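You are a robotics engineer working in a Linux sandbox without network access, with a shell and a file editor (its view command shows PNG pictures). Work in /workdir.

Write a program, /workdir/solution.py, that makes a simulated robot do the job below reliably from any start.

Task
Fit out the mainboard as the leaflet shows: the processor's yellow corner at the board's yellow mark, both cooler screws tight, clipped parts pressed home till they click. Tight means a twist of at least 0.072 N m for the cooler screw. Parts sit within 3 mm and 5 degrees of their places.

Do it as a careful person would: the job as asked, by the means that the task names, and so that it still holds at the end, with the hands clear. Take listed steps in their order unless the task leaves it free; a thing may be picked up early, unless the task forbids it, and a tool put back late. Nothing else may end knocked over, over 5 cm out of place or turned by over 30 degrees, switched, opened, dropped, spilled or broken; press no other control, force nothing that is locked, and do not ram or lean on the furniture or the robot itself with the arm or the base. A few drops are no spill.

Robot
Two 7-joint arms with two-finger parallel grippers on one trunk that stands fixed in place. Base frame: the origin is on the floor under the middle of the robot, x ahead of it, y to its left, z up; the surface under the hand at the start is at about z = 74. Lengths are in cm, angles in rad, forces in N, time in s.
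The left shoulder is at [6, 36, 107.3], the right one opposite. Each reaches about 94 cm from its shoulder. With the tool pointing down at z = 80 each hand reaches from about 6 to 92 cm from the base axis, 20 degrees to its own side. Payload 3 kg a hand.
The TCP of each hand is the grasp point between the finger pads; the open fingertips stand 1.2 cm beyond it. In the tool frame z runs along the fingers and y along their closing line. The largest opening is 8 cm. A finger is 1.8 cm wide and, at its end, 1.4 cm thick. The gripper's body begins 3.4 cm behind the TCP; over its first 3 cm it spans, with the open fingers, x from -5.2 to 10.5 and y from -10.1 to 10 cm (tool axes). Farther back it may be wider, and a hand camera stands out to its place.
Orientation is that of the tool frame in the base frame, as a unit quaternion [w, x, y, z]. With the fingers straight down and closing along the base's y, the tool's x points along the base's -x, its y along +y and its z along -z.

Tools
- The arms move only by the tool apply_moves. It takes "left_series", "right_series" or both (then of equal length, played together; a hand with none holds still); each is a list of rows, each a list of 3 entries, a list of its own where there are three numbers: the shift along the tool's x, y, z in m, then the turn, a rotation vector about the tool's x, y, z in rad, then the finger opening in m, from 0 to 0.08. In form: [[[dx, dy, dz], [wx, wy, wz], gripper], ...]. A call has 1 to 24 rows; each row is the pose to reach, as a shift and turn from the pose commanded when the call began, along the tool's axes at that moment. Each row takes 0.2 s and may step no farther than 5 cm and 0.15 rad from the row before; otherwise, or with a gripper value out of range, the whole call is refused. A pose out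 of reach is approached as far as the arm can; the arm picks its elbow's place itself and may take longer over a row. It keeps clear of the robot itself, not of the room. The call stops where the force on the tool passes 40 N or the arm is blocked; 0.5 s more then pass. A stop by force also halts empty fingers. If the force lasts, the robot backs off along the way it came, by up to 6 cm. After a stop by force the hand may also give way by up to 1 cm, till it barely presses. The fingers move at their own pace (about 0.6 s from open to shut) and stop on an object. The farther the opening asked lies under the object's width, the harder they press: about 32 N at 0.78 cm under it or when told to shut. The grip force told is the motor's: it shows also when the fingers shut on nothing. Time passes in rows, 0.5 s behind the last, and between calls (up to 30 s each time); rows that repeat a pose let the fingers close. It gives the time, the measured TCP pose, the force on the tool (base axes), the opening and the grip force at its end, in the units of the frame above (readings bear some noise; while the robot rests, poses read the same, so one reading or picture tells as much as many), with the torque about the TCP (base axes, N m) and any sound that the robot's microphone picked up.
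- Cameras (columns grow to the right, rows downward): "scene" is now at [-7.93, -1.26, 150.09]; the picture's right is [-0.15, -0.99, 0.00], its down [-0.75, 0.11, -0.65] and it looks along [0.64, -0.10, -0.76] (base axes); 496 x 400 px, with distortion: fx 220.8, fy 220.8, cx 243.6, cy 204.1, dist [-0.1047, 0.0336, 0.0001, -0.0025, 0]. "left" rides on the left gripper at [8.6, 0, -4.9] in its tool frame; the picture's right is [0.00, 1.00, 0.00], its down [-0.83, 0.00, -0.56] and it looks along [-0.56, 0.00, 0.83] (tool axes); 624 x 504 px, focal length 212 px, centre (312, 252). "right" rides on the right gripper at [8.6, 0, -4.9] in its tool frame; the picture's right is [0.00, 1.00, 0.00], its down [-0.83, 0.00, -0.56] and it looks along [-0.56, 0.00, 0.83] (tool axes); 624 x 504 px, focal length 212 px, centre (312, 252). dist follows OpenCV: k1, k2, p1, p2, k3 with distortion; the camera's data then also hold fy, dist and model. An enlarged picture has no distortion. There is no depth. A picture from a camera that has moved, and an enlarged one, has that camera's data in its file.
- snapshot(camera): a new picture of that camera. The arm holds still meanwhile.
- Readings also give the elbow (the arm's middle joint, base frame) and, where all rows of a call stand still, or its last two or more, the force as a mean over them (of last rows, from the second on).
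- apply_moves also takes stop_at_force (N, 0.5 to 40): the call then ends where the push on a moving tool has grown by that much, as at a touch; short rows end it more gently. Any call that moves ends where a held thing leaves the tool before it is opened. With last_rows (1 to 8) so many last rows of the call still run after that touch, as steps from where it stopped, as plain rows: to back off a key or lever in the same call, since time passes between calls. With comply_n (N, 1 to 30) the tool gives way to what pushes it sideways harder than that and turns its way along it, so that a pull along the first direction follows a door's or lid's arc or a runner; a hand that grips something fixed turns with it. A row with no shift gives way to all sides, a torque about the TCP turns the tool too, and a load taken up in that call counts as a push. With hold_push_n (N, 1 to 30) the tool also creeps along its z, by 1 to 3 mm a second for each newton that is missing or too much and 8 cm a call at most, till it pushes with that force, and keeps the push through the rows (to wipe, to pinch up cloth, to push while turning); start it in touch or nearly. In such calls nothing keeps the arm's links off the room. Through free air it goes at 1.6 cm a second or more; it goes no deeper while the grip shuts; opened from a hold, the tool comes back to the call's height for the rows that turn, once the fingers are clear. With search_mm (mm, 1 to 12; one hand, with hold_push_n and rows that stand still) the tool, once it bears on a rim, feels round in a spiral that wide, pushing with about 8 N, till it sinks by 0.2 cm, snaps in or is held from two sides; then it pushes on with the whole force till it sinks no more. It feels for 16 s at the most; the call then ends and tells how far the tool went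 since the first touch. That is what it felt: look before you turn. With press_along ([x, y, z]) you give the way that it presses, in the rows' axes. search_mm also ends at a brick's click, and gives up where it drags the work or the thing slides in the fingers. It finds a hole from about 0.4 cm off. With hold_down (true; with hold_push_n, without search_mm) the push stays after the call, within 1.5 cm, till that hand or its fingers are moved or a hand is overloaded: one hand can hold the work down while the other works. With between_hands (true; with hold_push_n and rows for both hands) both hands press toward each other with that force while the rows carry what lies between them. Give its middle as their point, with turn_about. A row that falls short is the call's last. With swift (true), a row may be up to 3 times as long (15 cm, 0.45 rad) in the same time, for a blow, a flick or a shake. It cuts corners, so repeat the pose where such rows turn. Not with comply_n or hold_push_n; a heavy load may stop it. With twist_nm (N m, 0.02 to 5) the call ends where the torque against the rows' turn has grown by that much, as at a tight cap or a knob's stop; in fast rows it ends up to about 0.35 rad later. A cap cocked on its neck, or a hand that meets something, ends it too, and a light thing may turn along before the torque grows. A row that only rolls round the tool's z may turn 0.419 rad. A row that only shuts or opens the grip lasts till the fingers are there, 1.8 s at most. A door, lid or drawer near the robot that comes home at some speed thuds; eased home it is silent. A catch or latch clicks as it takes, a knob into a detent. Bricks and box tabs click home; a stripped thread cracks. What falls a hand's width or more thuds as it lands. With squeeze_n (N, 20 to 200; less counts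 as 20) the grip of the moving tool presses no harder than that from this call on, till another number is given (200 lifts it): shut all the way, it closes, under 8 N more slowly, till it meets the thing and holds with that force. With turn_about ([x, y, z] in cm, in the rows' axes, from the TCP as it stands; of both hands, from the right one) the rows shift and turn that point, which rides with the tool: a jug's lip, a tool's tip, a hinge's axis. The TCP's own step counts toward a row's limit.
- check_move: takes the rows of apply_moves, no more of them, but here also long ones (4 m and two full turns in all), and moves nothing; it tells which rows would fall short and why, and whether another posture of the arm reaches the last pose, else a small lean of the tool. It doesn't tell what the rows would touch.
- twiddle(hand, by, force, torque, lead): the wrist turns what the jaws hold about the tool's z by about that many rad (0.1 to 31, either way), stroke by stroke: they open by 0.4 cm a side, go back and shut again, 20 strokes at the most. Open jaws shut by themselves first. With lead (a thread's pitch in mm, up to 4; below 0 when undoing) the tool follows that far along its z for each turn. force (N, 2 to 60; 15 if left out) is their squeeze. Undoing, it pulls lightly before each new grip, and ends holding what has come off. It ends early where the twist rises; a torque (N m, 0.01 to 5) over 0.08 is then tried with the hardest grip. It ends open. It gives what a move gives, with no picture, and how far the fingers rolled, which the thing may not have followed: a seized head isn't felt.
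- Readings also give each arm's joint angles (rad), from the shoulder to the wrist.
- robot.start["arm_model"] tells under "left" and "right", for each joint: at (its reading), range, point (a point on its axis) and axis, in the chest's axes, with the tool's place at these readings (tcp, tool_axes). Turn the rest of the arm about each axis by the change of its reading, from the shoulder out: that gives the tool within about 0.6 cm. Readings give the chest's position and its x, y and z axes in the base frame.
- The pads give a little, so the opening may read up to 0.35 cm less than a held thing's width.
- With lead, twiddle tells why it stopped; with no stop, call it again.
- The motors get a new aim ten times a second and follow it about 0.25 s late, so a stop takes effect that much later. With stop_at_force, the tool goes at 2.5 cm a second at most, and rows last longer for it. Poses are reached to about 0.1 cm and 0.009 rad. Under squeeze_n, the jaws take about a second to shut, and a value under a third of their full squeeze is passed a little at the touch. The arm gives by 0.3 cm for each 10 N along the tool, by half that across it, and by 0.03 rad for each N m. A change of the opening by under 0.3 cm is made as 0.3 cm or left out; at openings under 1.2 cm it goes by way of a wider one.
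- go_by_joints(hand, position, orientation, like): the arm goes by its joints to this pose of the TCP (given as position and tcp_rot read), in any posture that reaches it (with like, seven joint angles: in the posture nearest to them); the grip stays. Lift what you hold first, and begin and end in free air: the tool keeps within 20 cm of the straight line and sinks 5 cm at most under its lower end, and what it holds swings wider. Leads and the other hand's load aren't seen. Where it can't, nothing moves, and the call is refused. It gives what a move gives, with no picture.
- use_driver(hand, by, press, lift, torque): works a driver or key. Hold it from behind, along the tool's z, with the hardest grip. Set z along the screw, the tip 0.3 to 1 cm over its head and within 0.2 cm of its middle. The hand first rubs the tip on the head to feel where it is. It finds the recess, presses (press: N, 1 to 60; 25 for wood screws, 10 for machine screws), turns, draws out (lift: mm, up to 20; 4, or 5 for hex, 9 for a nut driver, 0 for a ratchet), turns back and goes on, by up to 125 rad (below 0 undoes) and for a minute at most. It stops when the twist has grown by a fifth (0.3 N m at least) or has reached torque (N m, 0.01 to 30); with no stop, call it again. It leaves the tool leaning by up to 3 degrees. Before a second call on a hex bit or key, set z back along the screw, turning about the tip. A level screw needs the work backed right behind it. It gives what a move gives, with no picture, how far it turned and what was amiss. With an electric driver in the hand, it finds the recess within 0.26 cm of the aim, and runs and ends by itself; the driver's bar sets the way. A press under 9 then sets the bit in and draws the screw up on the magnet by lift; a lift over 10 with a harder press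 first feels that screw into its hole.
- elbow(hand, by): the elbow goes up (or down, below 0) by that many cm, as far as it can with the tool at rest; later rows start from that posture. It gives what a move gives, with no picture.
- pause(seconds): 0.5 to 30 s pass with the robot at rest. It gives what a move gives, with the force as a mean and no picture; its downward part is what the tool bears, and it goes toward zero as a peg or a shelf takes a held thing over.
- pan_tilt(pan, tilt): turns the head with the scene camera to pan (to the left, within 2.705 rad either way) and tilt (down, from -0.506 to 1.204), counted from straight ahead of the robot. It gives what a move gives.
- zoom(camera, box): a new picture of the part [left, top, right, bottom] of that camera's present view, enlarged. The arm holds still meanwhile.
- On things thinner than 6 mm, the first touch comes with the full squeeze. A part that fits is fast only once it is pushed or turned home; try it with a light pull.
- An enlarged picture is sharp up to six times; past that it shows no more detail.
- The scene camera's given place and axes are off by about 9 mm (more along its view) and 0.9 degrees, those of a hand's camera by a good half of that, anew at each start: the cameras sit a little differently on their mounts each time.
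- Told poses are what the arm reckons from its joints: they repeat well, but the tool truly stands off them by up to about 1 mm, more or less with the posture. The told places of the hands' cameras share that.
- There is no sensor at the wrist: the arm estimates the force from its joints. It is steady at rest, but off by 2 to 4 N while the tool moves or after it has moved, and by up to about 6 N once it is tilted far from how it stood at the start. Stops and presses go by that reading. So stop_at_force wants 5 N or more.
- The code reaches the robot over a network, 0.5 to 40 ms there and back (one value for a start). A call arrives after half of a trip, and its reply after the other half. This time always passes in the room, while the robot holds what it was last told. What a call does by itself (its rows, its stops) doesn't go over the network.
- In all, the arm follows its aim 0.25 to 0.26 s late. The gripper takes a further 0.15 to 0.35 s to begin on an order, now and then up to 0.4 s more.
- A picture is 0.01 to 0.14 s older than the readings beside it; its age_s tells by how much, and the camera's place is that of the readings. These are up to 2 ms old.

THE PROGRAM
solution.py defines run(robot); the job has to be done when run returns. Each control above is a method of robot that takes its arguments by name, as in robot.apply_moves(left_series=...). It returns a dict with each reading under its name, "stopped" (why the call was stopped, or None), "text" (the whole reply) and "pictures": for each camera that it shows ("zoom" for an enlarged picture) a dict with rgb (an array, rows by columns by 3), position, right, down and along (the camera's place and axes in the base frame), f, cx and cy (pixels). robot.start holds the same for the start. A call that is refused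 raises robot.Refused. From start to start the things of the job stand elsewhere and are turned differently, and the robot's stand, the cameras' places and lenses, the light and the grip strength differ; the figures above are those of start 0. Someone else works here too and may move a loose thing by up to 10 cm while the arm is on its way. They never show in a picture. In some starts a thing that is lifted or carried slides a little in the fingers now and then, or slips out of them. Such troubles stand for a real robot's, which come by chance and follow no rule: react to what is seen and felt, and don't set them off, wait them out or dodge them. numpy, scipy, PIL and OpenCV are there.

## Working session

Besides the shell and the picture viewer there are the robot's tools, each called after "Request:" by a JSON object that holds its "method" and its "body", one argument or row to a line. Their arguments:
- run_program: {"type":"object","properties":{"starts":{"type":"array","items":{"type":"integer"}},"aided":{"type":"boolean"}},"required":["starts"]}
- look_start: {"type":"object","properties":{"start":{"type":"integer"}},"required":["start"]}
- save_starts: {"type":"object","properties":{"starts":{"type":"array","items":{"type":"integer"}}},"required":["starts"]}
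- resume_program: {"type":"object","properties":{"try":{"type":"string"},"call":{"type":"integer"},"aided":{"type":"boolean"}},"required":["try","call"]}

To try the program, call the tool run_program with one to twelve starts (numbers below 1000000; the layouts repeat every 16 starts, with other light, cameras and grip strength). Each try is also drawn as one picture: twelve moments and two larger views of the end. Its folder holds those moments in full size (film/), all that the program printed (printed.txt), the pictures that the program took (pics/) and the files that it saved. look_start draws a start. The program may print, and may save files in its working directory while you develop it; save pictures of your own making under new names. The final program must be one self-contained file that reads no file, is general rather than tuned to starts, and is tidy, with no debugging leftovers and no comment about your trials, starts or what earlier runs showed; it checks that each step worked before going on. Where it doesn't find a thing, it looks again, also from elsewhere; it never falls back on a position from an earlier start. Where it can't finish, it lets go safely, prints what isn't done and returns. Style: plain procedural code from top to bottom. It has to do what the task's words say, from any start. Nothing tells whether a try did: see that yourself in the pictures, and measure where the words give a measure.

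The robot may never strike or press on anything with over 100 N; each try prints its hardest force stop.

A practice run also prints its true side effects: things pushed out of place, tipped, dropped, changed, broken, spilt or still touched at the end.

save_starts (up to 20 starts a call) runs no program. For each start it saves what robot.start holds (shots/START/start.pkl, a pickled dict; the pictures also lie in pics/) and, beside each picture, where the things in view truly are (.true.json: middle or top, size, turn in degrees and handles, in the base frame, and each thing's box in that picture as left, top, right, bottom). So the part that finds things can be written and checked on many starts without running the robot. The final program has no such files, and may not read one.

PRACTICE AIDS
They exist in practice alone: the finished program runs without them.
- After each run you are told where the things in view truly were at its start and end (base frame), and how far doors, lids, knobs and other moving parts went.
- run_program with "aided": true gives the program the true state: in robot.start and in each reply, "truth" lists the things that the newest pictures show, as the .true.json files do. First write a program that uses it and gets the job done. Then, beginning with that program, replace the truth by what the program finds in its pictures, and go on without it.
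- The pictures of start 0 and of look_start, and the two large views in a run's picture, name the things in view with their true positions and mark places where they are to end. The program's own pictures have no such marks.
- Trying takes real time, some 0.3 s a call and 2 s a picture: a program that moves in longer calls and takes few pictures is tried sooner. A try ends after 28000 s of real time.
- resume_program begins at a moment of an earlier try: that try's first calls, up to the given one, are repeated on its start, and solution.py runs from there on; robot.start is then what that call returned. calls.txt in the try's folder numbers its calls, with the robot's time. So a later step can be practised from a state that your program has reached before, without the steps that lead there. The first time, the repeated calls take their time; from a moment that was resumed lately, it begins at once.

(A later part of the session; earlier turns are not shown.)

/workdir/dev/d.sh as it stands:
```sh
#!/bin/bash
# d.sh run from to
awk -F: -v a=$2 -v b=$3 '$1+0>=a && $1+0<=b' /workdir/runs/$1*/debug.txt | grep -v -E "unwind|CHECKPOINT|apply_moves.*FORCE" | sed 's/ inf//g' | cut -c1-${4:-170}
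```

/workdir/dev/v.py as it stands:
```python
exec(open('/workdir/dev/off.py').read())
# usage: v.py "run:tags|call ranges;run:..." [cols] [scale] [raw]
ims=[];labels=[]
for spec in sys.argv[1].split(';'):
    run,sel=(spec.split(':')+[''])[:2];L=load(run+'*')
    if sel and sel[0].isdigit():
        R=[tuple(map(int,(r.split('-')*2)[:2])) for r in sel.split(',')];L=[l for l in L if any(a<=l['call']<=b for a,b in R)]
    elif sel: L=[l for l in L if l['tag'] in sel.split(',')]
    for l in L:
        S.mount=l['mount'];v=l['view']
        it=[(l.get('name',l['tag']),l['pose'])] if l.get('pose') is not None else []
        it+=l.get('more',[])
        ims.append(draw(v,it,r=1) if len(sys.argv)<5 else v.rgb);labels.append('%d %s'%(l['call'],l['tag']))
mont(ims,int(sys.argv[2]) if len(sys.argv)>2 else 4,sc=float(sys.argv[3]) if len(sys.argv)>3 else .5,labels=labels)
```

```bash
cd /workdir; ls runs/038_start178; grep -n -E "inspect screw|plan screw|Trying|moved|TRUE moved" runs/038_start178/debug.txt | cut -c1-190 | head -70
```

```text
calls.txt
debug.txt
film
film.png
log.pkl
pics
printed.txt
solution.py
state_chipset_sink_337.pkl
state_cooler_369.pkl
state_drive_sink_307.pkl
state_frame_204.pkl
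state_low_sink_234.pkl
state_over_chipset_sink_328.pkl
state_over_cooler_359.pkl
state_over_drive_sink_299.pkl
state_over_frame_188.pkl
state_over_low_sink_225.pkl
state_over_processor_96.pkl
state_over_tall_sink_263.pkl
state_processor_114.pkl
state_stock_56.pkl
state_tall_sink_272.pkl
39:63: inspect screw 1 (59.00 -23.60 74.17 y0.0 t75.0) (59.40 -23.18 74.17 y44.4 t75.0) 0.33 [0.205]
40:66: inspect screw 1 (59.00 -23.60 74.17 y0.0 t75.0) (59.54 -22.54 74.52 y-143.4 t126.9) 0.59 [0.14]
44:75: inspect screw 2 (37.75 4.26 74.17 y0.0 t75.0) (38.04 3.34 74.17 y66.4 t75.0) 0.78 [0.841]
74:114: TRUE moved processor [55.8, -8.6, 76.1] -90.0 0 first [38.4 10.9 75.7 -9.   0. ]
90:137: Trying again: the frame has slipped out of the fingers
92:144: TRUE moved socket frame [52.5, -8.3, 76.4] -177.0 7 first [35.2 -2.4 74.4 -5.3  0. ]
114:204: TRUE moved socket frame [55.8, -8.6, 76.0] 90.0 0 first [35.2 -2.4 74.4 -5.3  0. ]
140:238: TRUE moved low regulator heat sink [60.6, -8.6, 76.5] 90.0 0 first [67.   0.2 74.7 -7.6  0. ]
167:278: TRUE moved tall regulator heat sink [56.2, -1.4, 76.9] 90.0 0 first [ 46.3  17.4  75.1 -16.    0. ]
191:312: TRUE moved drive heat sink [50.4, -6.4, 76.3] -90.0 0 first [46.3 35.8 74.5  3.6  0. ]
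214:341: TRUE moved chipset heat sink [45.0, -18.0, 76.4] -90.0 0 first [70.9 25.7 74.6 -6.5  0. ]
233:369: TRUE moved processor cooler [55.8, -8.6, 78.1] -90.0 0 first [59.8 18.2 75.8 -8.7  0. ]
236:372: inspect screw 1 (59.54 -22.54 74.52 y-163.0 t126.9) (58.16 -21.32 74.17 y-17.7 t75.0) 0.11 [0.249]
238:408: inspect screw 1 (60.78 -12.65 75.09 y-66.4 t32.9) (60.97 -13.15 74.89 y-67.1 t18.5) 0.48 [0.477]
239:411: inspect screw 1 (60.78 -12.65 75.09 y-66.4 t32.9) (60.82 -12.71 75.07 y-66.2 t30.8) 0.3 [0.443]
241:415: inspect screw 1 (60.65 -14.01 75.31 y74.8 t29.2) (60.71 -14.16 75.39 y69.6 t39.1) 0.38 [0.448]
242:418: inspect screw 1 (60.65 -14.01 75.31 y74.8 t29.2) (60.61 -13.90 75.23 y76.3 t24.2) 0.27 [0.413]
243:421: inspect screw 1 (60.64 -12.82 75.87 y-72.0 t77.8) (60.72 -12.90 75.82 y-78.4 t72.2) 0.19 [0.434]
244:424: inspect screw 1 (60.56 -17.06 75.97 y-150.5 t121.4) (60.57 -17.05 75.99 y-150.7 t122.6) 0.34 [0.693]
245:427: inspect screw 1 (60.56 -17.06 75.97 y-150.5 t121.4) (60.61 -16.80 76.49 y-168.3 t135.7) 0.57 [0.746]
246:430: inspect screw 1 (55.79 -13.33 76.39 y-90.1 t0.0) (55.52 -13.63 76.39 y-78.9 t0.0) 0.3 [0.46]
247:433: inspect screw 1 (55.79 -13.33 76.39 y-90.1 t0.0) (55.89 -13.07 76.13 y-42.5 t33.7) 0.2 [0.493]
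248:437: inspect screw 1 (69.79 -26.82 74.17 y0.0 t75.0) (69.79 -26.82 74.17 y0.0 t75.0) 0.0 [0.017]
250:441: inspect screw 1 (62.61 -22.29 74.17 y0.0 t75.0) (62.88 -22.09 74.17 y0.2 t75.0) 0.2 [0.128]
251:444: inspect screw 1 (55.44 -23.07 74.17 y0.0 t75.0) (55.44 -23.05 74.17 y-2.4 t75.0) 0.32 [0.139]
252:447: inspect screw 1 (55.44 -23.07 74.17 y0.0 t75.0) (55.51 -23.05 74.19 y0.9 t75.2) 0.32 [0.049]
253:447: plan screw 1 False 0 inf
254:447: plan screw 1 True 0 inf
255:447: Trying again: no hand can take the screw 1
256:450: inspect screw 1 (60.61 -16.80 76.49 y-165.6 t135.7) (60.62 -16.79 76.49 y-168.0 t135.7) 0.49 [0.929]
257:453: inspect screw 1 (60.61 -16.80 76.49 y-165.6 t135.7) (60.63 -16.79 76.47 y-146.6 t135.9) 0.59 [0.732]
258:453: plan screw 1 False 0 inf
259:453: plan screw 1 True 0 inf
260:453: Trying again: no hand can take the screw 1
261:456: inspect screw 1 (60.63 -16.79 76.47 y-165.4 t135.9) (60.61 -16.78 76.47 y-168.5 t135.9) 0.5 [0.922]
262:459: inspect screw 1 (60.63 -16.79 76.47 y-165.4 t135.9) (60.63 -16.78 76.47 y-147.5 t137.0) 0.53 [0.739]
265:496: inspect screw 1 (57.63 -7.13 75.80 y141.9 t67.9) (57.63 -7.13 75.80 y141.9 t67.9) 0.0 [0.474]
266:499: inspect screw 1 (58.04 -8.72 77.09 y102.2 t68.9) (58.04 -8.72 77.09 y102.2 t68.9) 0.0 [0.513]
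267:502: inspect screw 1 (58.18 -9.15 77.72 y109.2 t69.7) (58.65 -9.15 78.18 y161.9 t85.2) 0.73 [0.791]
268:505: inspect screw 1 (58.18 -9.15 77.72 y109.2 t69.7) (58.18 -8.64 78.06 y143.0 t70.6) 0.83 [0.853]
269:505: plan screw 1 False 0 inf
270:505: plan screw 1 True 0 inf
271:505: Trying again: no hand can take the screw 1
273:509: inspect screw 1 (58.18 -8.64 78.06 y82.8 t70.6) (58.72 -8.13 78.06 y98.3 t70.6) 0.74 [0.782]
274:509: plan screw 1 False 0 inf
275:509: plan screw 1 True 0 inf
276:509: Trying again: no hand can take the screw 1
277:512: inspect screw 1 (58.72 -8.13 78.06 y98.3 t70.6) (58.67 -7.48 78.06 y95.4 t70.6) 0.73 [0.79]
278:512: plan screw 1 False 0 inf
279:512: plan screw 1 True 0 inf
280:512: Trying again: no hand can take the screw 1
```

```bash
cd /workdir; grep -n -E "Trying" runs/038_start1*/debug.txt | cut -c1-150; dev/d.sh 038_start177 470 620 200
```

```text
runs/038_start177/debug.txt:76:127: Trying again: the frame has slipped out of the fingers
runs/038_start177/debug.txt:208:314: Trying again: the cooler is no longer where it was
runs/038_start177/debug.txt:305:517: Trying again: the screw 2 has slipped out of the fingers
runs/038_start177/debug.txt:312:538: Trying again: no hand can take the screw 2
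runs/038_start177/debug.txt:316:541: Trying again: no hand can take the screw 2
runs/038_start177/debug.txt:320:544: Trying again: no hand can take the screw 2
runs/038_start178/debug.txt:90:137: Trying again: the frame has slipped out of the fingers
runs/038_start178/debug.txt:255:447: Trying again: no hand can take the screw 1
runs/038_start178/debug.txt:260:453: Trying again: no hand can take the screw 1
runs/038_start178/debug.txt:271:505: Trying again: no hand can take the screw 1
runs/038_start178/debug.txt:276:509: Trying again: no hand can take the screw 1
runs/038_start178/debug.txt:280:512: Trying again: no hand can take the screw 1
runs/038_start179/debug.txt:152:230: Trying again: the drive sink is no longer where it was
runs/038_start179/debug.txt:324:552: Trying again: the right hand has no clear way
runs/038_start179/debug.txt:337:578: Trying again: the right hand has no clear way
runs/038_start179/debug.txt:506:834: Trying again: the left hand has no clear way
runs/038_start179/debug.txt:535:923: Trying again: the right hand has no clear way
runs/038_start179/debug.txt:570:1014: Trying again: the left hand has no clear way
runs/038_start180/debug.txt:62:103: Trying again: the processor has slipped out of the fingers
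runs/038_start180/debug.txt:84:189: Trying again: the processor is not to be seen
runs/038_start180/debug.txt:94:218: Trying again: no hand can take the processor
runs/038_start180/debug.txt:104:265: Trying again: no hand can take the processor
runs/038_start180/debug.txt:110:272: Trying again: no hand can take the processor
runs/038_start180/debug.txt:315:627: Trying again: the screw 2 is no longer where it was
runs/038_start182/debug.txt:296:455: Trying again: the right hand has no clear way
runs/038_start182/debug.txt:308:485: Trying again: the right hand has no clear way
runs/038_start182/debug.txt:321:513: Trying again: the right hand has no clear way
runs/038_start182/debug.txt:355:573: Trying again: the right hand has no clear way
runs/038_start182/debug.txt:356:574: Trying again: the right hand has no clear way
runs/038_start183/debug.txt:194:302: Trying again: the cooler has slipped out of the fingers
runs/038_start183/debug.txt:288:486: Trying again: the screw 2 has slipped out of the fingers
runs/038_start183/debug.txt:351:613: Trying again: the right hand has no clear way
runs/038_start183/debug.txt:364:635: Trying again: the right hand has no clear way
runs/038_start183/debug.txt:376:659: Trying again: the right hand has no clear way
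runs/038_start183/debug.txt:395:691: Trying again: the right hand has no clear way
runs/038_start185/debug.txt:309:491: Trying again: the screw 2 cannot be seated as it is held
runs/038_start185/debug.txt:491:799: Trying again: the fan does not click home
runs/038_start187/debug.txt:199:301: Trying again: the cooler has slipped out of the fingers
runs/038_start187/debug.txt:208:326: Trying again: the cooler has slipped out of the fingers
runs/038_start187/debug.txt:536:854: Trying again: the video card does not click home
472: TRUE held screw 2 off(tool) [-0.08  0.1  -0.04] in tool [0.82 0.1  0.9 ] yaw -46.0 tilt 75 belief (68.76 24.62 77.68 y137.3 t75.0)
472: in hand screw 2 [0.01 0.00 -0.03 | -0.1 -0.8 0.1] 0.92 0.27
472: put down screw 2 (42.17 -18.48 74.17 y135.0 t75.0)
477: TRUE held screw 2 off(tool) [-0.07 -0.01 -0.02] in tool [0.83 0.   0.91] yaw -47.0 tilt 74 belief (42.13 -18.43 77.20 y135.1 t74.6)
477: in hand screw 2 [-0.03 0.00 0.01 | -0.0 -0.6 0.1] 0.89 0.27
489: TRUE moved cooler screw [41.7, -18.1, 74.3] -88.0 75 first [68.3 25.1 74.4 -4.3  7.5]
489: inspect screw 2 (42.17 -18.48 74.17 y135.0 t75.0) (42.18 -18.56 74.17 y140.4 t75.0) 0.72 [0.941]
489: plan screw 2 False 20
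489: pick screw 2 left [-1.13 0.00 0.07 | 0.0 -75.0 0.0] 1.25
498: hover screw 2 [-0.01 -0.00 -0.03 | 0.8 0.0 -0.2] 0.76 1.5
501: reach in [0.08 -0.01 -0.06 | 0.0 -0.0 0.0]
510: shut 0.25 0.45 l f[1.6,1.2,0.1] tq[-0.13,0.13,-0.08] w0.25 g32 | 
513: TRUE held screw 2 off(tool) [-0.1   0.03  0.02] in tool [-1.    0.03  0.99] yaw -82.0 tilt 75 belief (42.21 -18.59 77.64 y139.5 t75.0)
513: in hand screw 2 [-0.03 0.01 -0.01 | 0.0 0.8 -0.1] 0.83 0.25
513: seat costs
513: handover (62.00 24.13 81.87 y-90.0 t27.9) [0.32 0.00 2.06 | -31.3 0.0 -177.3] 0.9
515:     apply_moves l f[1.4,1.8,-1.2] tq[-0.11,0.05,-0.13] w0.00 g25 | heard: thud|stopped in row 7 (left hand): the held thing left the tool; the commanded pose is now the measured one
517: Trying again: the screw 2 has slipped out of the fingers
524: TRUE moved cooler screw [44.8, -19.4, 74.6] 50.0 105 first [68.3 25.1 74.4 -4.3  7.5]
535: inspect screw 2 (45.34 -19.85 74.74 y12.6 t105.6) (45.32 -19.80 74.85 y22.8 t103.7) 0.85 [0.912]
538: inspect screw 2 (45.34 -19.85 74.74 y12.6 t105.6) (45.36 -19.79 74.69 y27.3 t104.4) 0.83 [0.825]
538: plan screw 2 False 0
538: plan screw 2 True 0
538: Trying again: no hand can take the screw 2
541: inspect screw 2 (45.36 -19.79 74.69 y-35.2 t104.4) (44.32 -18.90 74.17 y-37.2 t75.0) 0.62 [0.893]
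541: plan screw 2 False 0
541: plan screw 2 True 0
541: Trying again: no hand can take the screw 2
544: inspect screw 2 (44.32 -18.90 74.17 y-37.2 t75.0) (44.31 -18.91 74.17 y-36.7 t75.0) 0.68 [0.92]
544: plan screw 2 False 0
544: plan screw 2 True 0
544: Trying again: no hand can take the screw 2
```

```bash
cd /workdir; dev/d.sh 038_start177 425 471 200 | tail -32; python3 dev/v.py "038_start177:489,524-544" 4 0.5 raw
```

```text
425: reach in [-0.01 -0.00 0.03 | -0.1 -0.2 0.1]
426: shut 0.8 0.9 r f[0.0,-1.0,-0.9] tq[0.39,-0.09,-0.1] w0.80 g32 | 
431: TRUE held screw 1 off(tool) [-0.03 -0.02 -0.07] in tool [ 0.52 -0.02  1.33] yaw 92.0 tilt 32 belief (62.07 24.00 81.74 y-90.1 t32.1)
431: in hand screw 1 [0.07 0.03 -0.04 | 0.4 0.3 0.0] 0.94 0.78
431: seat costs 0.5
437: TRUE held screw 1 off(tool) [-0.04 -0.03 -0.01] in tool [ 0.58 -0.01  1.35] yaw 95.0 tilt 0 belief (55.08 3.46 78.59 y-86.3 t0.3)
437: dots ('[-0.04 -0.03 -0.02 | -0.0 -0.0 0.0]', 22)
438: TRUE held screw 1 off(tool) [-0.04 -0.03 -0.01] in tool [ 0.58 -0.01  1.35] yaw 95.0 tilt 0 belief (55.08 3.46 78.59 y-86.3 t0.3)
438: in hand screw 1 [0.04 0.00 -0.02 | -0.0 1.2 0.1] 0.89 0.78
440: over [0.03 0.02 0.84 | 0.1 -0.2 -0.2]
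441: lowered [0.01 0.05 0.56 | 0.1 -0.2 -0.2]
442: lowered [-0.00 0.06 0.57 | 0.1 -0.2 -0.2]
445: TRUE held screw 1 off(tool) [-0.13  0.04  0.07] in tool [0.55 0.06 1.39] yaw 95.0 tilt 1 belief (55.15 3.46 77.84 y-86.4 t0.3)
445: dots ('[0.01 -0.01 0.01 | -0.0 -0.1 0.0]', 22)
446: TRUE held screw 1 off(tool) [-0.13  0.04  0.07] in tool [0.55 0.06 1.39] yaw 95.0 tilt 1 belief (55.15 3.46 77.84 y-86.4 t0.3)
446: in hand screw 1 [0.01 0.00 -0.01 | 0.1 -1.2 0.0] 0.75 0.78
448: over [0.01 -0.00 0.87 | -0.2 -0.0 0.2]
449: lowered [0.04 0.01 0.24 | -0.2 -0.0 0.2]
449: seated [0.04 0.01 0.24 | -0.2 -0.0 0.2]
454: TRUE moved cooler screw [55.1, 3.5, 77.1] 96.0 0 first [68.3 25.1 74.4 -4.3  7.5]
454: after [0.00 -0.00 -0.03 | 0.3 -0.7 -0.0] 0.92
461: inspect screw 2 (68.77 24.66 74.17 y137.1 t75.0) (68.73 24.64 74.17 y137.6 t75.0) 0.65 [0.904]
461: plan screw 2 False 12
461: pick screw 2 left [-1.13 0.00 0.07 | 109.6 -0.0 -142.8] 1.25
465: hover screw 2 [0.00 0.00 0.00 | 0.4 0.0 -0.1] 0.81 1.5
468: reach in [-0.01 0.02 -0.01 | 0.1 -0.1 0.1]
469: shut 0.27 0.45 l f[1.6,1.4,1.0] tq[-0.23,0.15,-0.03] w0.27 g31 | 
```

View /tmp/a.png

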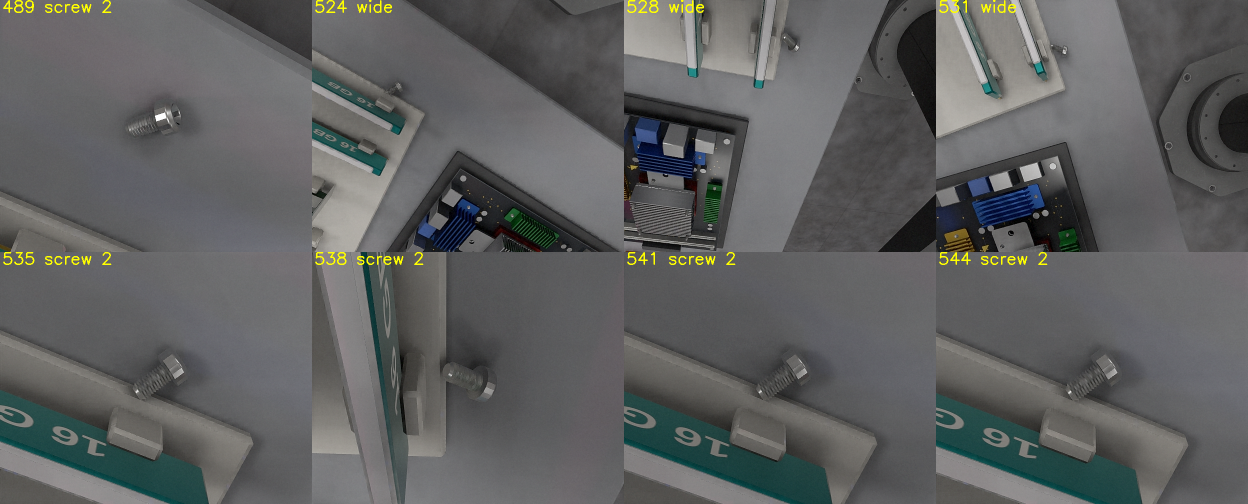

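```bash
cd /workdir; for f in runs/03[5678]_start*/debug.txt; do grep -H -B6 -A8 "left the tool" $f | grep -E "left the tool|shut|TRUE moved|over |handover|put down" | cut -c1-175 | sed 's/runs.//; s/.debug.txt//; s/f\[.*heard/heard/; s/; the commanded.*//'; done | head -70
```

```text
036_start145-234: shut 4.52 4.6 l f[1.8,-0.8,-0.8] tq[0.07,0.18,-0.1] w4.52 g37 | 
036_start145:239:     apply_moves l f[0.3,1.0,-1.4] tq[-0.18,-0.06,0.04] w0.00 g30 | stopped in row 6 (left hand): the held thing left the tool
036_start145-247: TRUE moved tall regulator heat sink [54.4, 6.9, 77.4] -67.0 0 first [54.9 51.5 75.1 -0.6  0. ]
036_start146-253: CHECKPOINT over drive sink 253 361.3 cpu 37
036_start146:255:     apply_moves l f[-1.7,0.4,-0.1] tq[0.01,-0.04,0.0] w0.00 g29 | stopped in row 1 (left hand): the held thing left the tool
036_start146-261: TRUE moved drive heat sink [50.4, -6.4, 76.4] -91.0 0 first [46.3 35.8 74.5  3.6  0. ]
036_start149-94: shut 3.19 3.15 r f[0.1,-0.5,3.3] tq[-0.15,0.1,0.02] w3.19 g29 | 
036_start149:98:     apply_moves r f[0.7,-0.2,0.5] tq[-0.05,0.27,-0.1] w0.00 g23 | stopped in row 3 (right hand): the held thing left the tool
036_start149-105: TRUE moved processor [46.3, 11.3, 74.5] -85.0 10 first [44.9  7.  75.7 -8.1  0. ]
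036_start149-538: hover fan [0.02 -0.03 0.01 | 0.0 0.0 0.0] 1.0 2.0
036_start149-548: shut 5.94 6 l f[1.0,1.6,-0.1] tq[-0.11,0.0,-0.2] w5.94 g29 | 
036_start149:549:     apply_moves l f[0.2,0.8,-0.1] tq[-0.04,-0.12,-0.18] w2.65 g0 | stopped in row 5 (left hand): the held thing left the tool
036_start149-564: hover fan [-0.03 -0.02 -0.00 | 0.0 0.0 -0.1] 0.98 2.0
036_start149-568: shut 5.94 6 l f[-0.5,1.4,0.3] tq[-0.15,-0.13,-0.08] w5.94 g30 | 
038_start177-120: shut 5.66 5.78 l f[0.9,1.3,-0.1] tq[-0.13,-0.01,0.02] w5.66 g33 | 
038_start177:125:     apply_moves l f[1.1,1.4,0.2] tq[-0.21,0.09,0.05] w0.48 g0 | stopped in row 1 (left hand): the held thing left the tool
038_start177-130: TRUE moved socket frame [52.6, 20.0, 75.3] -137.0 7 first [51.2 41.6 74.4 -9.2  0. ]
038_start177-510: shut 0.25 0.45 l f[1.6,1.2,0.1] tq[-0.13,0.13,-0.08] w0.25 g32 | 
038_start177-513: handover (62.00 24.13 81.87 y-90.0 t27.9) [0.32 0.00 2.06 | -31.3 0.0 -177.3] 0.9
038_start177:515:     apply_moves l heard: thud|stopped in row 7 (left hand): the held thing left the tool; the
038_start177-524: TRUE moved cooler screw [44.8, -19.4, 74.6] 50.0 105 first [68.3 25.1 74.4 -4.3  7.5]
038_start178-130: shut 5.67 5.78 l f[-0.5,-0.6,1.5] tq[0.04,-0.12,0.03] w5.67 g34 | 
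038_start178:135:     apply_moves l f[0.0,-1.5,2.6] tq[0.13,0.17,-0.24] w0.00 g24 | stopped in row 8 (left hand): the held thing left the tool
038_start178-144: TRUE moved socket frame [52.5, -8.3, 76.4] -177.0 7 first [35.2 -2.4 74.4 -5.3  0. ]
038_start180-99: CHECKPOINT over processor 99 174.0 cpu 32
038_start180:103:     apply_moves l f[-0.1,0.1,-0.3] tq[-0.06,0.0,-0.08] w0.00 g29 | stopped in row 1 (left hand): the held thing left the tool
038_start180-108: TRUE moved processor [51.3, -15.0, 76.1] -89.0 0 first [44.7  3.3 75.7 -8.7  0. ]
038_start183-287: hover cooler [-0.06 0.02 -0.01 | -0.0 -0.0 0.0] 0.8 2.5
038_start183-299: shut 5.78 5.8 l f[0.7,-0.4,1.3] tq[0.2,0.05,0.33] w5.78 g36 | 
038_start183:300:     apply_moves l f[-0.7,-0.3,-1.6] tq[0.18,-0.17,0.27] w4.78 g0 | stopped in row 5 (left hand): the held thing left the tool
038_start183-305: TRUE moved processor cooler [70.4, 16.4, 75.8] -14.0 0 first [70.2 17.  75.8 -0.8  0. ]
038_start183-321: hover cooler [-0.02 -0.00 -0.02 | 0.0 0.0 -0.0] 0.8 2.5
038_start183-325: shut 5.78 5.8 l f[-0.9,-0.2,1.2] tq[0.2,-0.05,0.12] w5.78 g36 | 
038_start183-479: shut 0.26 0.45 r f[0.4,1.5,4.5] tq[-0.26,0.06,-0.16] w0.26 g36 | 
038_start183-482: handover (62.01 23.84 81.83 y89.9 t32.7) [0.16 0.00 2.11 | -15.7 0.0 -179.3] 0.9
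038_start183:484:     apply_moves r f[0.4,-1.5,1.4] tq[-0.06,0.07,0.03] w0.00 g25 | stopped in row 5 (right hand): the held thing left the tool
038_start183-492: TRUE moved cooler screw [53.8, 11.8, 74.3] 3.0 75 first [57.2 11.3 74.4  9.2  7.5]
038_start187-289: hover cooler [0.03 -0.03 0.00 | 0.0 0.0 0.0] 0.86 1.25
038_start187-295: shut 5.73 5.800000000000001 l f[-0.6,0.4,2.3] tq[0.26,-0.09,-0.34] w5.73 g35 | 
038_start187-298: put down cooler (59.39 27.00 74.00 y135.0 t0.0)
038_start187:299:     apply_moves l f[0.6,1.3,0.4] tq[0.12,0.15,-0.01] w1.77 g0 | stopped in row 9 (left hand): the held thing left the tool
038_start187-305: TRUE moved processor cooler [77.2, 29.3, 75.8] 180.0 0 first [ 90.8  27.3  75.8 -15.5   0. ]
038_start187-319: hover cooler [-0.01 0.01 -0.01 | 0.0 -0.0 0.0] 0.78 2.5
038_start187-323: shut 5.8 5.8 l f[1.2,0.2,0.2] tq[0.14,0.01,0.14] w5.80 g34 | 
038_start187:324:     apply_moves l f[0.7,-0.3,0.5] tq[0.33,0.11,-0.08] w3.56 g0 | stopped in row 5 (left hand): the held thing left the tool
038_start187-345: hover cooler [0.02 -0.00 0.00 | 0.0 -0.0 -0.0] 0.82 2.5
038_start187-349: shut 5.8 5.8 l f[1.8,0.5,-0.2] tq[0.14,0.07,-0.07] w5.80 g34 | 
```

```bash
cd /workdir; dev/d.sh 038_start180 88 300 200 | grep -v yellow | cut -c1-170| head -70; python3 dev/v.py "038_start180:103-135,190-272" 6 0.33
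```

```text
92: reach in [0.01 0.04 -0.00 | -0.2 -0.2 0.0]
93: shut 3.17 3.15 l f[0.7,-0.2,-0.3] tq[-0.08,0.12,-0.15] w3.17 g42 | 
96: TRUE held processor off(tool) [-0.02  0.01  0.01] in tool [-0.03  0.01  1.19] yaw -87.0 tilt 0 belief (44.68 3.32 78.99 y-86.6 t0.2)
96: in hand processor [-0.03 -0.00 0.00 | 0.1 -0.0 0.0] 0.96 3.17
96: seat costs 0.5
96: seat costs 0.5
99: TRUE held processor off(tool) [0.08 0.03 0.  ] in tool [0.04 0.02 1.19] yaw -89.0 tilt 0 belief (51.27 -14.98 77.68 y-89.1 t0.2)
99: dots ('[0.02 -0.02 -0.01 | -0.0 -0.1 0.0]', 59)
100: TRUE held processor off(tool) [0.08 0.03 0.  ] in tool [0.04 0.02 1.19] yaw -89.0 tilt 0 belief (51.27 -14.98 77.68 y-89.1 t0.2)
100: in hand processor [0.01 0.00 -0.00 | 0.1 0.0 0.0] 0.87 3.17
103:     apply_moves l f[-0.1,0.1,-0.3] tq[-0.06,0.0,-0.08] w0.00 g29 | stopped in row 1 (left hand): the held thing left the tool; the commanded pose is now the measured
103: Trying again: the processor has slipped out of the fingers
108: TRUE moved processor [51.3, -15.0, 76.1] -89.0 0 first [44.7  3.3 75.7 -8.7  0. ]
117: inspect processor (64.43 -11.58 74.13 y45.2 t117.8) (64.64 -11.12 74.40 y69.1 t135.0) 0.73 [0.86]
120: inspect processor (64.43 -11.58 74.13 y45.2 t117.8) (65.05 -11.19 73.08 y78.1 t131.2) 0.56 [1.005]
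124: inspect processor (64.81 -11.57 73.80 y174.3 t118.6) (64.79 -11.10 74.10 y176.9 t135.7) 0.82 [0.926]
127: inspect processor (64.81 -11.57 73.80 y174.3 t118.6) (64.34 -11.14 72.93 y-179.8 t132.0) 0.55 [1.017]
130: inspect processor (63.65 -11.55 74.05 y176.7 t117.3) (63.98 -11.14 73.26 y177.4 t126.9) 0.85 [1.044]
133: inspect processor (63.65 -11.55 74.05 y176.7 t117.3) (63.20 -10.97 73.28 y178.6 t140.5) 0.48 [1.048]
136: inspect processor (63.49 -11.55 74.03 y-2.6 t116.8) (64.04 -11.61 74.85 y-3.6 t119.2) 0.53 [1.203]
139: inspect processor (63.49 -11.55 74.03 y-2.6 t116.8) (63.22 -10.93 73.21 y-1.7 t143.6) 0.6 [1.006]
166: inspect processor (64.97 -11.50 75.74 y-178.8 t129.3) (64.12 -11.97 74.64 y176.8 t109.0) 0.54 [1.028]
169: inspect processor (64.97 -11.50 75.74 y-178.8 t129.3) (64.17 -11.57 74.20 y165.2 t91.3) 0.36 [0.95]
173: inspect processor (64.98 -11.51 75.72 y2.8 t131.9) (64.35 -11.99 74.66 y-3.1 t113.4) 0.53 [0.998]
176: inspect processor (64.98 -11.51 75.72 y2.8 t131.9) (64.33 -11.96 74.72 y-0.8 t111.4) 0.35 [0.834]
179: inspect processor (64.24 -11.54 75.77 y-83.8 t128.3) (62.99 -11.91 75.63 y-81.3 t107.3) 0.48 [1.247]
182: inspect processor (64.24 -11.54 75.77 y-83.8 t128.3) (64.35 -11.62 74.17 y-49.2 t96.8) 0.37 [0.958]
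186: inspect processor (64.21 -11.50 75.73 y97.1 t130.1) (64.68 -11.98 73.62 y115.6 t118.2) 0.49 [0.915]
189: inspect processor (64.21 -11.50 75.73 y97.1 t130.1) (64.36 -11.63 74.30 y126.1 t101.0) 0.38 [0.909]
189: Trying again: the processor is not to be seen
202: inspect processor (64.04 -11.51 73.43 y-6.7 t119.1) (64.58 -11.09 74.56 y-3.3 t134.1) 0.81 [0.909]
205: inspect processor (64.04 -11.51 73.43 y-6.7 t119.1) (65.33 -11.16 73.02 y-1.6 t128.4) 0.55 [1.012]
209: inspect processor (65.46 -11.63 74.09 y-3.2 t117.1) (65.35 -11.35 73.53 y-3.2 t125.2) 0.47 [1.183]
212: inspect processor (65.46 -11.63 74.09 y-3.2 t117.1) (64.93 -11.38 73.14 y-1.3 t125.0) 0.51 [0.953]
215: inspect processor (65.22 -11.61 74.27 y177.5 t116.3) (64.99 -11.04 73.37 y178.2 t139.0) 0.74 [0.997]
218: inspect processor (65.22 -11.61 74.27 y177.5 t116.3) (64.62 -11.26 72.50 y177.7 t126.9) 0.89 [1.101]
218: plan processor False 0
218: plan processor True 0
218: Trying again: no hand can take the processor
222: inspect processor (64.62 -11.26 72.50 y177.7 t126.9) (64.62 -11.26 72.50 y177.7 t126.9) 0.0 [1.085]
262: inspect processor (63.29 -11.66 72.95 y179.4 t116.1) (64.06 -11.07 73.02 y174.5 t125.9) 0.88 [1.074]
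265: inspect processor (63.29 -11.66 72.95 y179.4 t116.1) (63.24 -11.13 72.44 y175.3 t127.6) 0.89 [0.971]
265: plan processor False 0
265: plan processor True 0
265: Trying again: no hand can take the processor
269: inspect processor (63.24 -11.13 72.44 y175.3 t127.6) (63.23 -11.32 73.14 y-178.7 t125.7) 0.47 [1.157]
272: inspect processor (63.24 -11.13 72.44 y175.3 t127.6) (63.26 -11.18 72.60 y178.7 t130.1) 0.89 [1.155]
272: plan processor False 0
272: plan processor True 0
272: Trying again: no hand can take the processor
275: inspect processor (63.26 -11.18 72.60 y178.7 t130.1) (63.26 -11.18 72.60 y178.7 t130.1) 0.0 [1.066]
```

View /tmp/a.png

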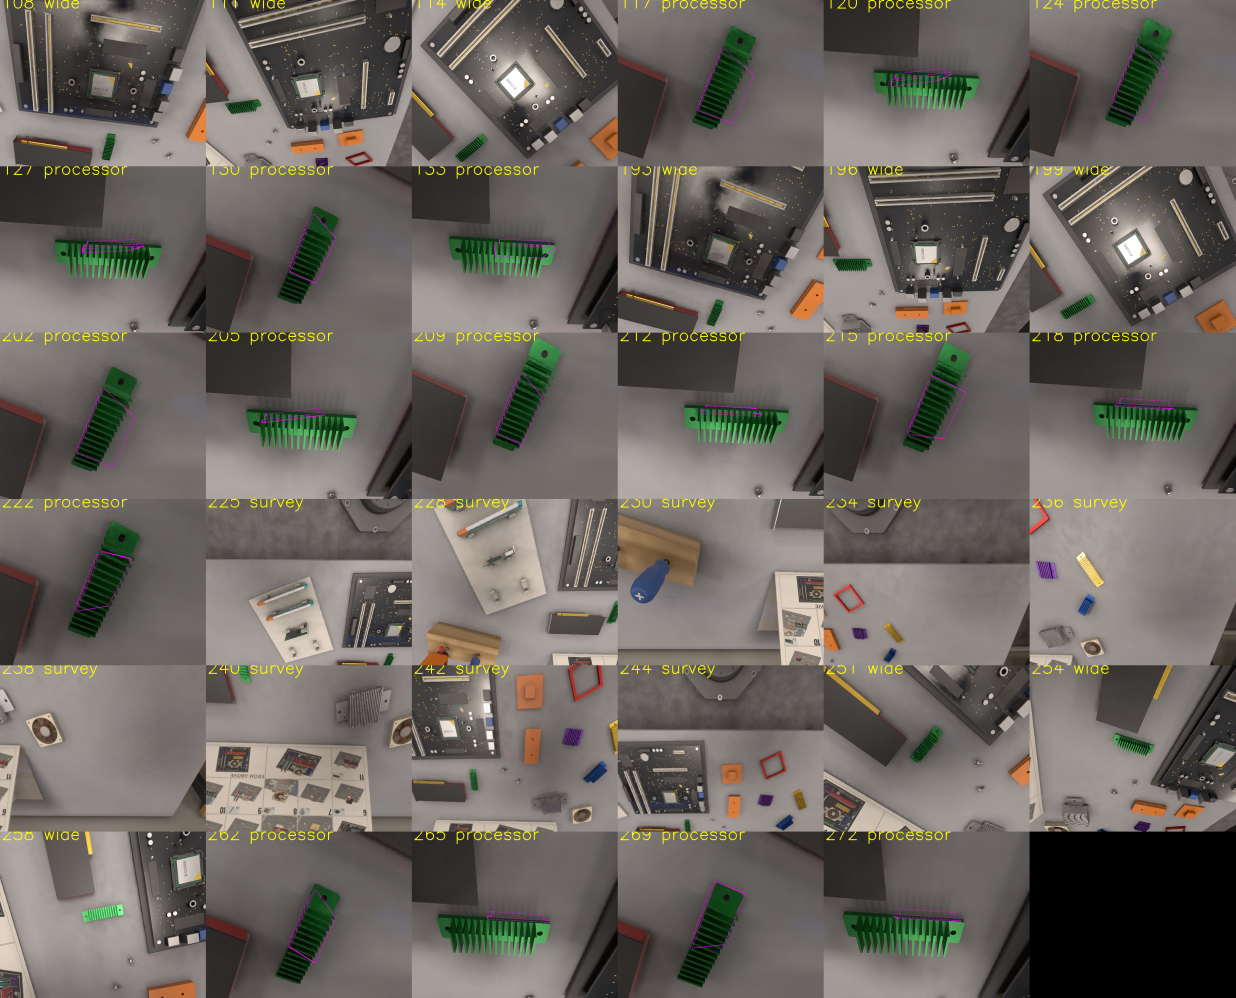

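```bash
cd /workdir; dev/d.sh 038_start180 605 640 170 | tail -12; echo; dev/d.sh 038_start185 462 530 170 | grep -v "TRUE held"| head -30; echo;  dev/d.sh 038_start185 715 845 150 | grep -E "over|lowered|push|search|Trying|in hand|inspect|pick|seated|dots|moved" | cut -c1-130 | head -70
```

```text
605: lowered [0.03 0.05 0.01 | -0.1 0.0 0.1]
605: seated [0.03 0.05 0.01 | -0.1 0.0 0.1]
610: after [-0.00 0.00 0.00 | 0.0 0.0 -0.0] 0.0
616: TRUE moved cooler screw [51.4, -19.6, 77.1] -105.0 0 first [64.5  1.3 74.4 15.1  7.5]
616: inspect screw 1 (51.39 -19.67 76.44 y75.8 t0.0) (51.34 -19.66 76.44 y65.0 t0.0) 0.97 [1.213]
619: inspect screw 2 (61.07 -2.08 74.17 y-73.1 t75.0) (61.08 -2.11 74.17 y-73.7 t75.0) 0.74 [1.002]
619: plan screw 2 False 15
619: pick screw 2 left [-1.13 0.00 0.07 | 0.0 -75.0 0.0] 1.25
627: hover screw 2 [0.07 -0.63 0.27 | -1.4 -0.0 0.4] 0.1 1.5
627: Trying again: the screw 2 is no longer where it was

463: reach in [-0.04 -0.03 -0.07 | 0.1 -0.0 0.0]
466: shut 0.25 0.45 l f[2.0,0.4,-1.8] tq[-0.11,0.34,0.13] w0.25 g31 | 
469: in hand screw 2 [0.01 0.00 -0.03 | 0.0 0.3 -0.0] 0.74 0.25
469: seat costs
469: handover (62.00 24.19 81.81 y-90.0 t32.7) [0.16 0.00 2.11 | -15.7 0.0 -179.3] 0.9
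475: in hand screw 2 [0.02 -0.01 -0.01 | -0.0 0.0 0.1] 0.88 0.25
478: taker sees [0.04 -0.07 -0.01 | -0.3 0.5 0.1] 0.91
485: reach in [-0.02 -0.01 0.02 | 0.0 0.0 -0.1]
486: shut 0.78 0.9 r f[0.2,0.5,1.3] tq[-0.28,0.01,0.09] w0.78 g30 | 
491: in hand screw 2 [0.03 0.02 -0.01 | 1.1 -0.6 -0.3] 0.88 0.78
491: seat costs
491: Trying again: the screw 2 cannot be seated as it is held
504: TRUE moved cooler screw [61.7, 21.7, 74.7] -136.0 180 first [ 73.6  14.8  74.4 -15.5   7.5]
504: inspect screw 2 (62.03 24.13 76.13 y-89.5 t32.5) (62.55 21.08 74.17 y145.0 t75.0) 0.42 [0.767]
507: inspect screw 2 (62.03 24.13 76.13 y-89.5 t32.5) (61.73 20.59 74.14 y57.2 t71.7) 0.51 [0.969]

716: over [-0.06 0.00 0.84 | -0.1 0.0 -0.3]
717: lowered [-0.05 0.00 0.69 | -0.1 0.0 -0.3]
718: lowered [0.05 -0.00 0.14 | -0.2 -0.0 -0.3]
719: push 18 (77.03 2.60 81.80 y89.9 t155.8) l f[-5.3,2.7,18.5] tq[-0.13,0.3,-0.14] w5.89 g31 | 
720: push 25 (77.03 2.57 81.72 y89.7 t155.9) l f[-8.6,3.3,24.9] tq[-0.04,0.19,-0.13] w5.89 g31 | 
721: push 30 (77.03 2.57 81.70 y89.7 t155.9) l f[-10.9,4.1,29.6] tq[-0.02,0.3,-0.17] w5.89 g31 | 
725: dots ('[0.01 -0.00 0.02 | -0.0 -0.0 -0.1]', 20)
726: in hand fan [-0.55 0.09 0.42 | 0.3 10.4 0.2] 0.91 5.89
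734: over [-0.03 0.07 0.92 | 0.1 0.0 0.1]
735: lowered [0.09 0.04 0.36 | 0.2 -0.0 0.2]
736: lowered [-0.01 0.03 0.38 | 0.2 -0.0 0.2]
737: searched [0.01 -0.31 -0.19 | 1.1 0.3 -0.6] l f[0.0,0.4,0.5] tq[-0.32,0.11,-0.2] w5.89 g31 | the left tool went since the firs
738: push 18 (77.01 2.83 81.60 y89.8 t146.9) l f[-4.8,2.6,18.4] tq[-0.35,0.36,-0.25] w5.89 g32 | 
739: push 25 (77.01 2.83 81.59 y89.8 t146.7) l f[-8.9,4.1,24.8] tq[-0.44,0.24,-0.26] w5.89 g31 | 
740: push 30 (77.01 2.83 81.52 y89.7 t146.6) l f[-9.2,3.3,28.9] tq[-0.36,0.3,-0.2] w5.89 g31 | 
744: dots None
745: dots ('[-0.02 0.04 -0.02 | 0.0 0.0 0.1]', 29)
746: in hand fan [0.71 -0.06 1.04 | -0.1 7.7 0.2] 0.88 5.89
748: over [0.05 0.03 0.86 | 0.1 0.2 0.1]
749: lowered [0.07 0.03 -0.18 | 0.1 0.2 0.1]
750: push 18 (77.07 3.42 82.04 y90.8 t138.1) l f[-5.7,3.2,18.1] tq[-0.51,0.33,-0.21] w5.89 g31 | 
751: push 25 (77.08 3.42 82.03 y90.7 t137.9) l f[-5.6,3.1,25.1] tq[-0.53,0.42,-0.24] w5.89 g31 | 
752: push 30 (77.08 3.42 82.02 y90.7 t137.9) l f[-6.5,3.2,27.8] tq[-0.58,0.48,-0.22] w5.89 g31 | 
756: dots None
757: dots None
758: in hand fan [-0.03 -0.07 -0.04 | 0.2 -0.3 0.0] 0.72 5.89
760: over [-0.10 0.00 0.92 | 0.2 -0.1 0.1]
761: lowered [-0.09 -0.03 -0.09 | 0.2 -0.1 0.1]
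762: push 18 (76.99 3.42 82.00 y90.6 t138.3) l f[-4.0,2.0,19.2] tq[-0.24,0.36,-0.32] w5.89 g31 | 
763: push 25 (77.00 3.42 82.00 y90.6 t138.3) l f[-5.9,2.5,24.4] tq[-0.26,0.47,-0.27] w5.89 g31 | 
764: push 30 (77.01 3.42 82.00 y90.7 t138.2) l f[-6.8,2.1,29.1] tq[-0.28,0.5,-0.23] w5.89 g31 | 
768: dots None
769: dots None
770: in hand fan [0.01 -0.00 -0.02 | 0.1 -0.1 -0.1] 0.84 5.89
772: over [-0.00 0.09 0.84 | 0.0 0.0 0.1]
773: lowered [0.01 0.07 -0.08 | 0.0 0.0 0.1]
774: push 18 (77.05 3.48 81.98 y90.6 t138.3) l f[-5.0,2.7,18.6] tq[-0.38,0.36,-0.24] w5.89 g30 | 
775: push 25 (77.07 3.48 81.98 y90.6 t138.3) l f[-8.1,3.9,24.5] tq[-0.37,0.3,-0.3] w5.89 g31 | 
776: push 30 (77.07 3.49 81.98 y90.5 t138.2) l f[-7.0,3.5,29.5] tq[-0.39,0.4,-0.32] w5.89 g31 | 
780: dots None
781: dots None
782: in hand fan [-0.00 -0.00 -0.01 | 0.1 -0.1 -0.0] 0.84 5.89
790: over [-0.00 -0.13 0.90 | -0.1 0.1 -0.0]
791: lowered [0.04 -0.13 -0.08 | -0.1 0.1 -0.0]
792: push 18 (77.00 3.11 81.49 y89.6 t138.4) l f[-2.2,-1.2,16.0] tq[-0.5,0.27,-0.68] w5.89 g31 | 
793: push 25 (77.01 3.10 81.47 y89.9 t138.3) l f[-6.6,0.0,24.8] tq[-0.43,0.38,-0.71] w5.89 g31 | 
794: push 30 (77.02 3.05 81.41 y90.2 t138.3) l f[-8.5,-0.3,29.3] tq[-0.44,0.43,-0.49] w5.91 g31 | 
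798: dots None
799: dots ('[-0.04 -0.03 0.01 | -0.0 0.0 0.0]', 20)
799: Trying again: the fan does not click home
808: TRUE moved cooler fan [77.0, 0.6, 80.2] 90.0 0 first [ 93.   36.7  74.7 -14.9   0. ]
808: inspect fan (77.03 0.40 78.20 y0.1 t0.2) (77.47 0.60 78.20 y-0.6 t0.2) 0.48 [0.754]
811: inspect fan (77.03 0.40 78.20 y0.1 t0.2) (76.98 0.59 79.44 y-0.3 t0.3) 0.82 [1.106]
811: pick fan left [0.00 0.00 1.45 | 0.0 -0.0 0.0] 6.8
816: TRUE moved cooler screw [77.0, -4.1, 76.6] 10.0 0 first [ 73.6  14.8  74.4 -15.5   7.5]
816: hover fan [0.02 0.01 -0.01 | 0.0 0.1 -0.1] 0.97 2.0
823: in hand fan [0.04 0.00 -0.03 | -0.1 0.2 0.0] 0.93 5.92
826: dots ('[-0.00 0.06 -0.00 | 0.0 0.0 0.1]', 23)
827: in hand fan [0.00 -0.00 -0.00 | -0.1 0.0 -0.1] 0.94 5.92
829: over [-0.01 0.00 0.93 | 0.1 0.1 0.2]
830: lowered [0.03 -0.03 0.14 | 0.1 0.1 0.2]
831: push 18 (77.04 0.55 80.88 y179.9 t179.7) l f[-9.3,6.0,18.9] tq[-0.26,0.41,0.02] w5.92 g31 | 
832: push 25 (76.98 0.60 80.77 y179.9 t179.7) l f[-12.6,7.4,23.2] tq[-0.15,0.38,0.03] w5.92 g30 | heard: snap
832: seated [-0.01 0.00 0.00 | 0.1 0.0 -0.2]
842: inspect memory 1 (63.20 -26.03 74.60 y166.0 t0.0) (63.23 -25.91 74.60 y166.1 t0.0) 0.64 [1.228]
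842: pick memory 1 right [0.00 0.00 3.10 | 0.0 -0.0 -90.0] 1.42
```

```bash
cd /workdir; dev/d.sh 038_start187 745 900 150 | grep -E "over|lowered|push|search|Trying|in hand|inspect|pick|seated|moved|put down|shut" | cut -c1-140 | head -60; ls runs/038_start185 runs/038_start179 | grep -E "meeting|picked" | tr '\n' ' '
```

```text
746: shut 2.12 2.1 l f[2.7,-0.6,-1.1] tq[0.31,0.12,0.09] w2.12 g34 | 
751: in hand video card [-0.04 -0.01 0.07 | -0.1 -0.6 -0.2] 0.82 2.12
761: in hand video card [0.02 0.00 -0.01 | -0.1 0.1 0.5] 0.79 2.09
763: over [0.01 -0.03 1.05 | -0.0 -0.2 -0.0]
764: lowered [-0.03 0.01 0.47 | 0.1 0.0 -0.0]
765: push 18 (69.51 2.64 81.34 y4.8 t179.0) l f[-6.3,3.0,16.1] tq[-0.07,0.07,0.08] w2.09 g34 | 
766: push 25 (69.52 2.65 81.34 y4.8 t179.2) l f[-6.8,4.6,22.9] tq[-0.04,0.35,0.01] w2.09 g34 | 
767: push 30 (69.53 2.65 81.33 y4.8 t179.1) l f[-9.6,5.3,25.8] tq[0.02,-0.31,0.25] w2.09 g34 | 
772: in hand video card [0.00 -0.00 -0.04 | -0.2 1.4 0.2] 0.72 2.09
780: over [0.06 0.04 1.11 | -0.1 -0.4 0.3]
781: lowered [-0.01 0.05 0.42 | 0.0 0.3 0.4]
782: push 18 (69.47 2.64 81.36 y5.4 t179.4) l f[-4.6,3.5,14.7] tq[0.23,-0.39,0.0] w2.09 g34 | 
783: push 25 (69.50 2.64 81.31 y5.3 t179.2) l f[-7.5,4.6,21.7] tq[0.31,-0.3,0.08] w2.09 g34 | 
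784: push 30 (69.51 2.63 81.31 y5.3 t179.2) l f[-9.7,6.9,28.5] tq[0.33,0.22,-0.26] w2.09 g34 | 
789: in hand video card [-0.01 0.00 -0.01 | 0.1 1.9 -0.1] 0.75 2.09
795: over [0.09 -0.01 1.08 | -0.2 -0.0 0.1]
796: lowered [0.09 -0.04 0.47 | -0.1 -0.3 0.2]
797: push 18 (69.51 2.65 81.27 y5.3 t177.4) l f[-2.7,2.5,16.2] tq[0.14,0.6,-0.18] w2.09 g34 | 
798: push 25 (69.53 2.64 81.26 y5.3 t177.4) l f[-6.0,4.3,23.5] tq[0.18,0.53,-0.15] w2.09 g34 | 
799: push 30 (69.55 2.64 81.26 y5.3 t177.5) l f[-6.6,4.8,28.4] tq[0.22,0.24,-0.03] w2.09 g34 | 
804: in hand video card [-0.06 0.00 -0.04 | 0.0 1.9 0.0] 0.74 2.09
812: over [-0.09 0.03 1.10 | -0.1 -0.4 -0.0]
813: lowered [-0.08 -0.00 0.50 | -0.2 -0.4 0.1]
814: push 18 (69.74 2.63 81.37 y5.1 t175.6) l f[-6.9,3.6,15.4] tq[0.72,-0.52,0.06] w2.09 g34 | 
815: push 25 (69.74 2.63 81.26 y4.9 t175.5) l f[-8.7,3.6,20.3] tq[0.42,-0.55,0.31] w2.09 g34 | 
816: push 30 (69.76 2.61 81.26 y5.0 t175.4) l f[-12.8,7.1,28.7] tq[0.51,-0.5,0.26] w2.09 g34 | 
821: in hand video card [-0.02 0.00 -0.00 | 0.2 2.1 0.0] 0.74 2.09
829: over [0.07 0.08 1.08 | -0.0 -0.6 0.2]
830: lowered [-0.03 0.02 0.44 | -0.0 0.0 0.1]
831: push 18 (69.70 2.64 81.25 y5.2 t174.2) l f[-3.5,5.1,15.4] tq[0.3,-0.33,-0.21] w2.09 g34 | 
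832: push 25 (69.71 2.64 81.24 y5.2 t174.2) l f[-8.2,6.3,21.5] tq[0.28,-0.29,-0.27] w2.09 g34 | 
833: push 30 (69.72 2.65 81.23 y5.1 t173.9) l f[-6.8,6.2,25.2] tq[0.22,-0.27,-0.12] w2.09 g34 | 
838: in hand video card [-0.02 -0.01 -0.03 | 0.1 2.1 0.0] 0.78 2.09
846: over [0.01 -0.05 1.10 | -0.3 -0.1 -0.1]
847: lowered [0.01 -0.05 0.47 | -0.2 0.1 -0.1]
848: push 18 (69.73 2.66 81.24 y5.3 t171.7) l f[-3.2,2.2,16.2] tq[0.07,-0.28,0.2] w2.09 g34 | 
849: push 25 (69.73 2.66 81.23 y5.3 t171.5) l f[-5.0,2.8,21.2] tq[0.08,-0.24,0.27] w2.09 g34 | 
850: push 30 (69.74 2.65 81.23 y5.3 t171.6) l f[-7.6,5.9,28.9] tq[0.13,0.26,-0.01] w2.09 g34 | 
854: Trying again: the video card does not click home
855: put down video card (63.21 48.68 74.00 y-130.4 t0.1)
860: in hand video card [-0.04 -0.00 -0.03 | -0.1 2.3 0.0] 0.74 2.09
871: TRUE moved video card [60.2, 49.6, 75.1] -130.0 90 first [ 72.4 -18.9  75.1   0.1   9. ]
871: inspect video card (63.21 48.68 74.00 y-130.4 t0.1) (63.05 48.80 74.00 y-130.4 t0.1) 0.12 [0.048]
state_meeting_1002.pkl state_meeting_429.pkl state_meeting_506.pkl state_meeting_822.pkl state_meeting_914.pkl state_picked_screw_1_418.pkl state_picked_screw_2_496.pkl state_picked_video_card_810.pkl state_picked_video_card_903.pkl state_picked_video_card_989.pkl state_meeting_376.pkl state_meeting_478.pkl state_meeting_577.pkl state_meeting_981.pkl state_picked_screw_1_367.pkl state_picked_screw_2_469.pkl state_picked_screw_2_565.pkl state_picked_video_card_970.pkl 
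```

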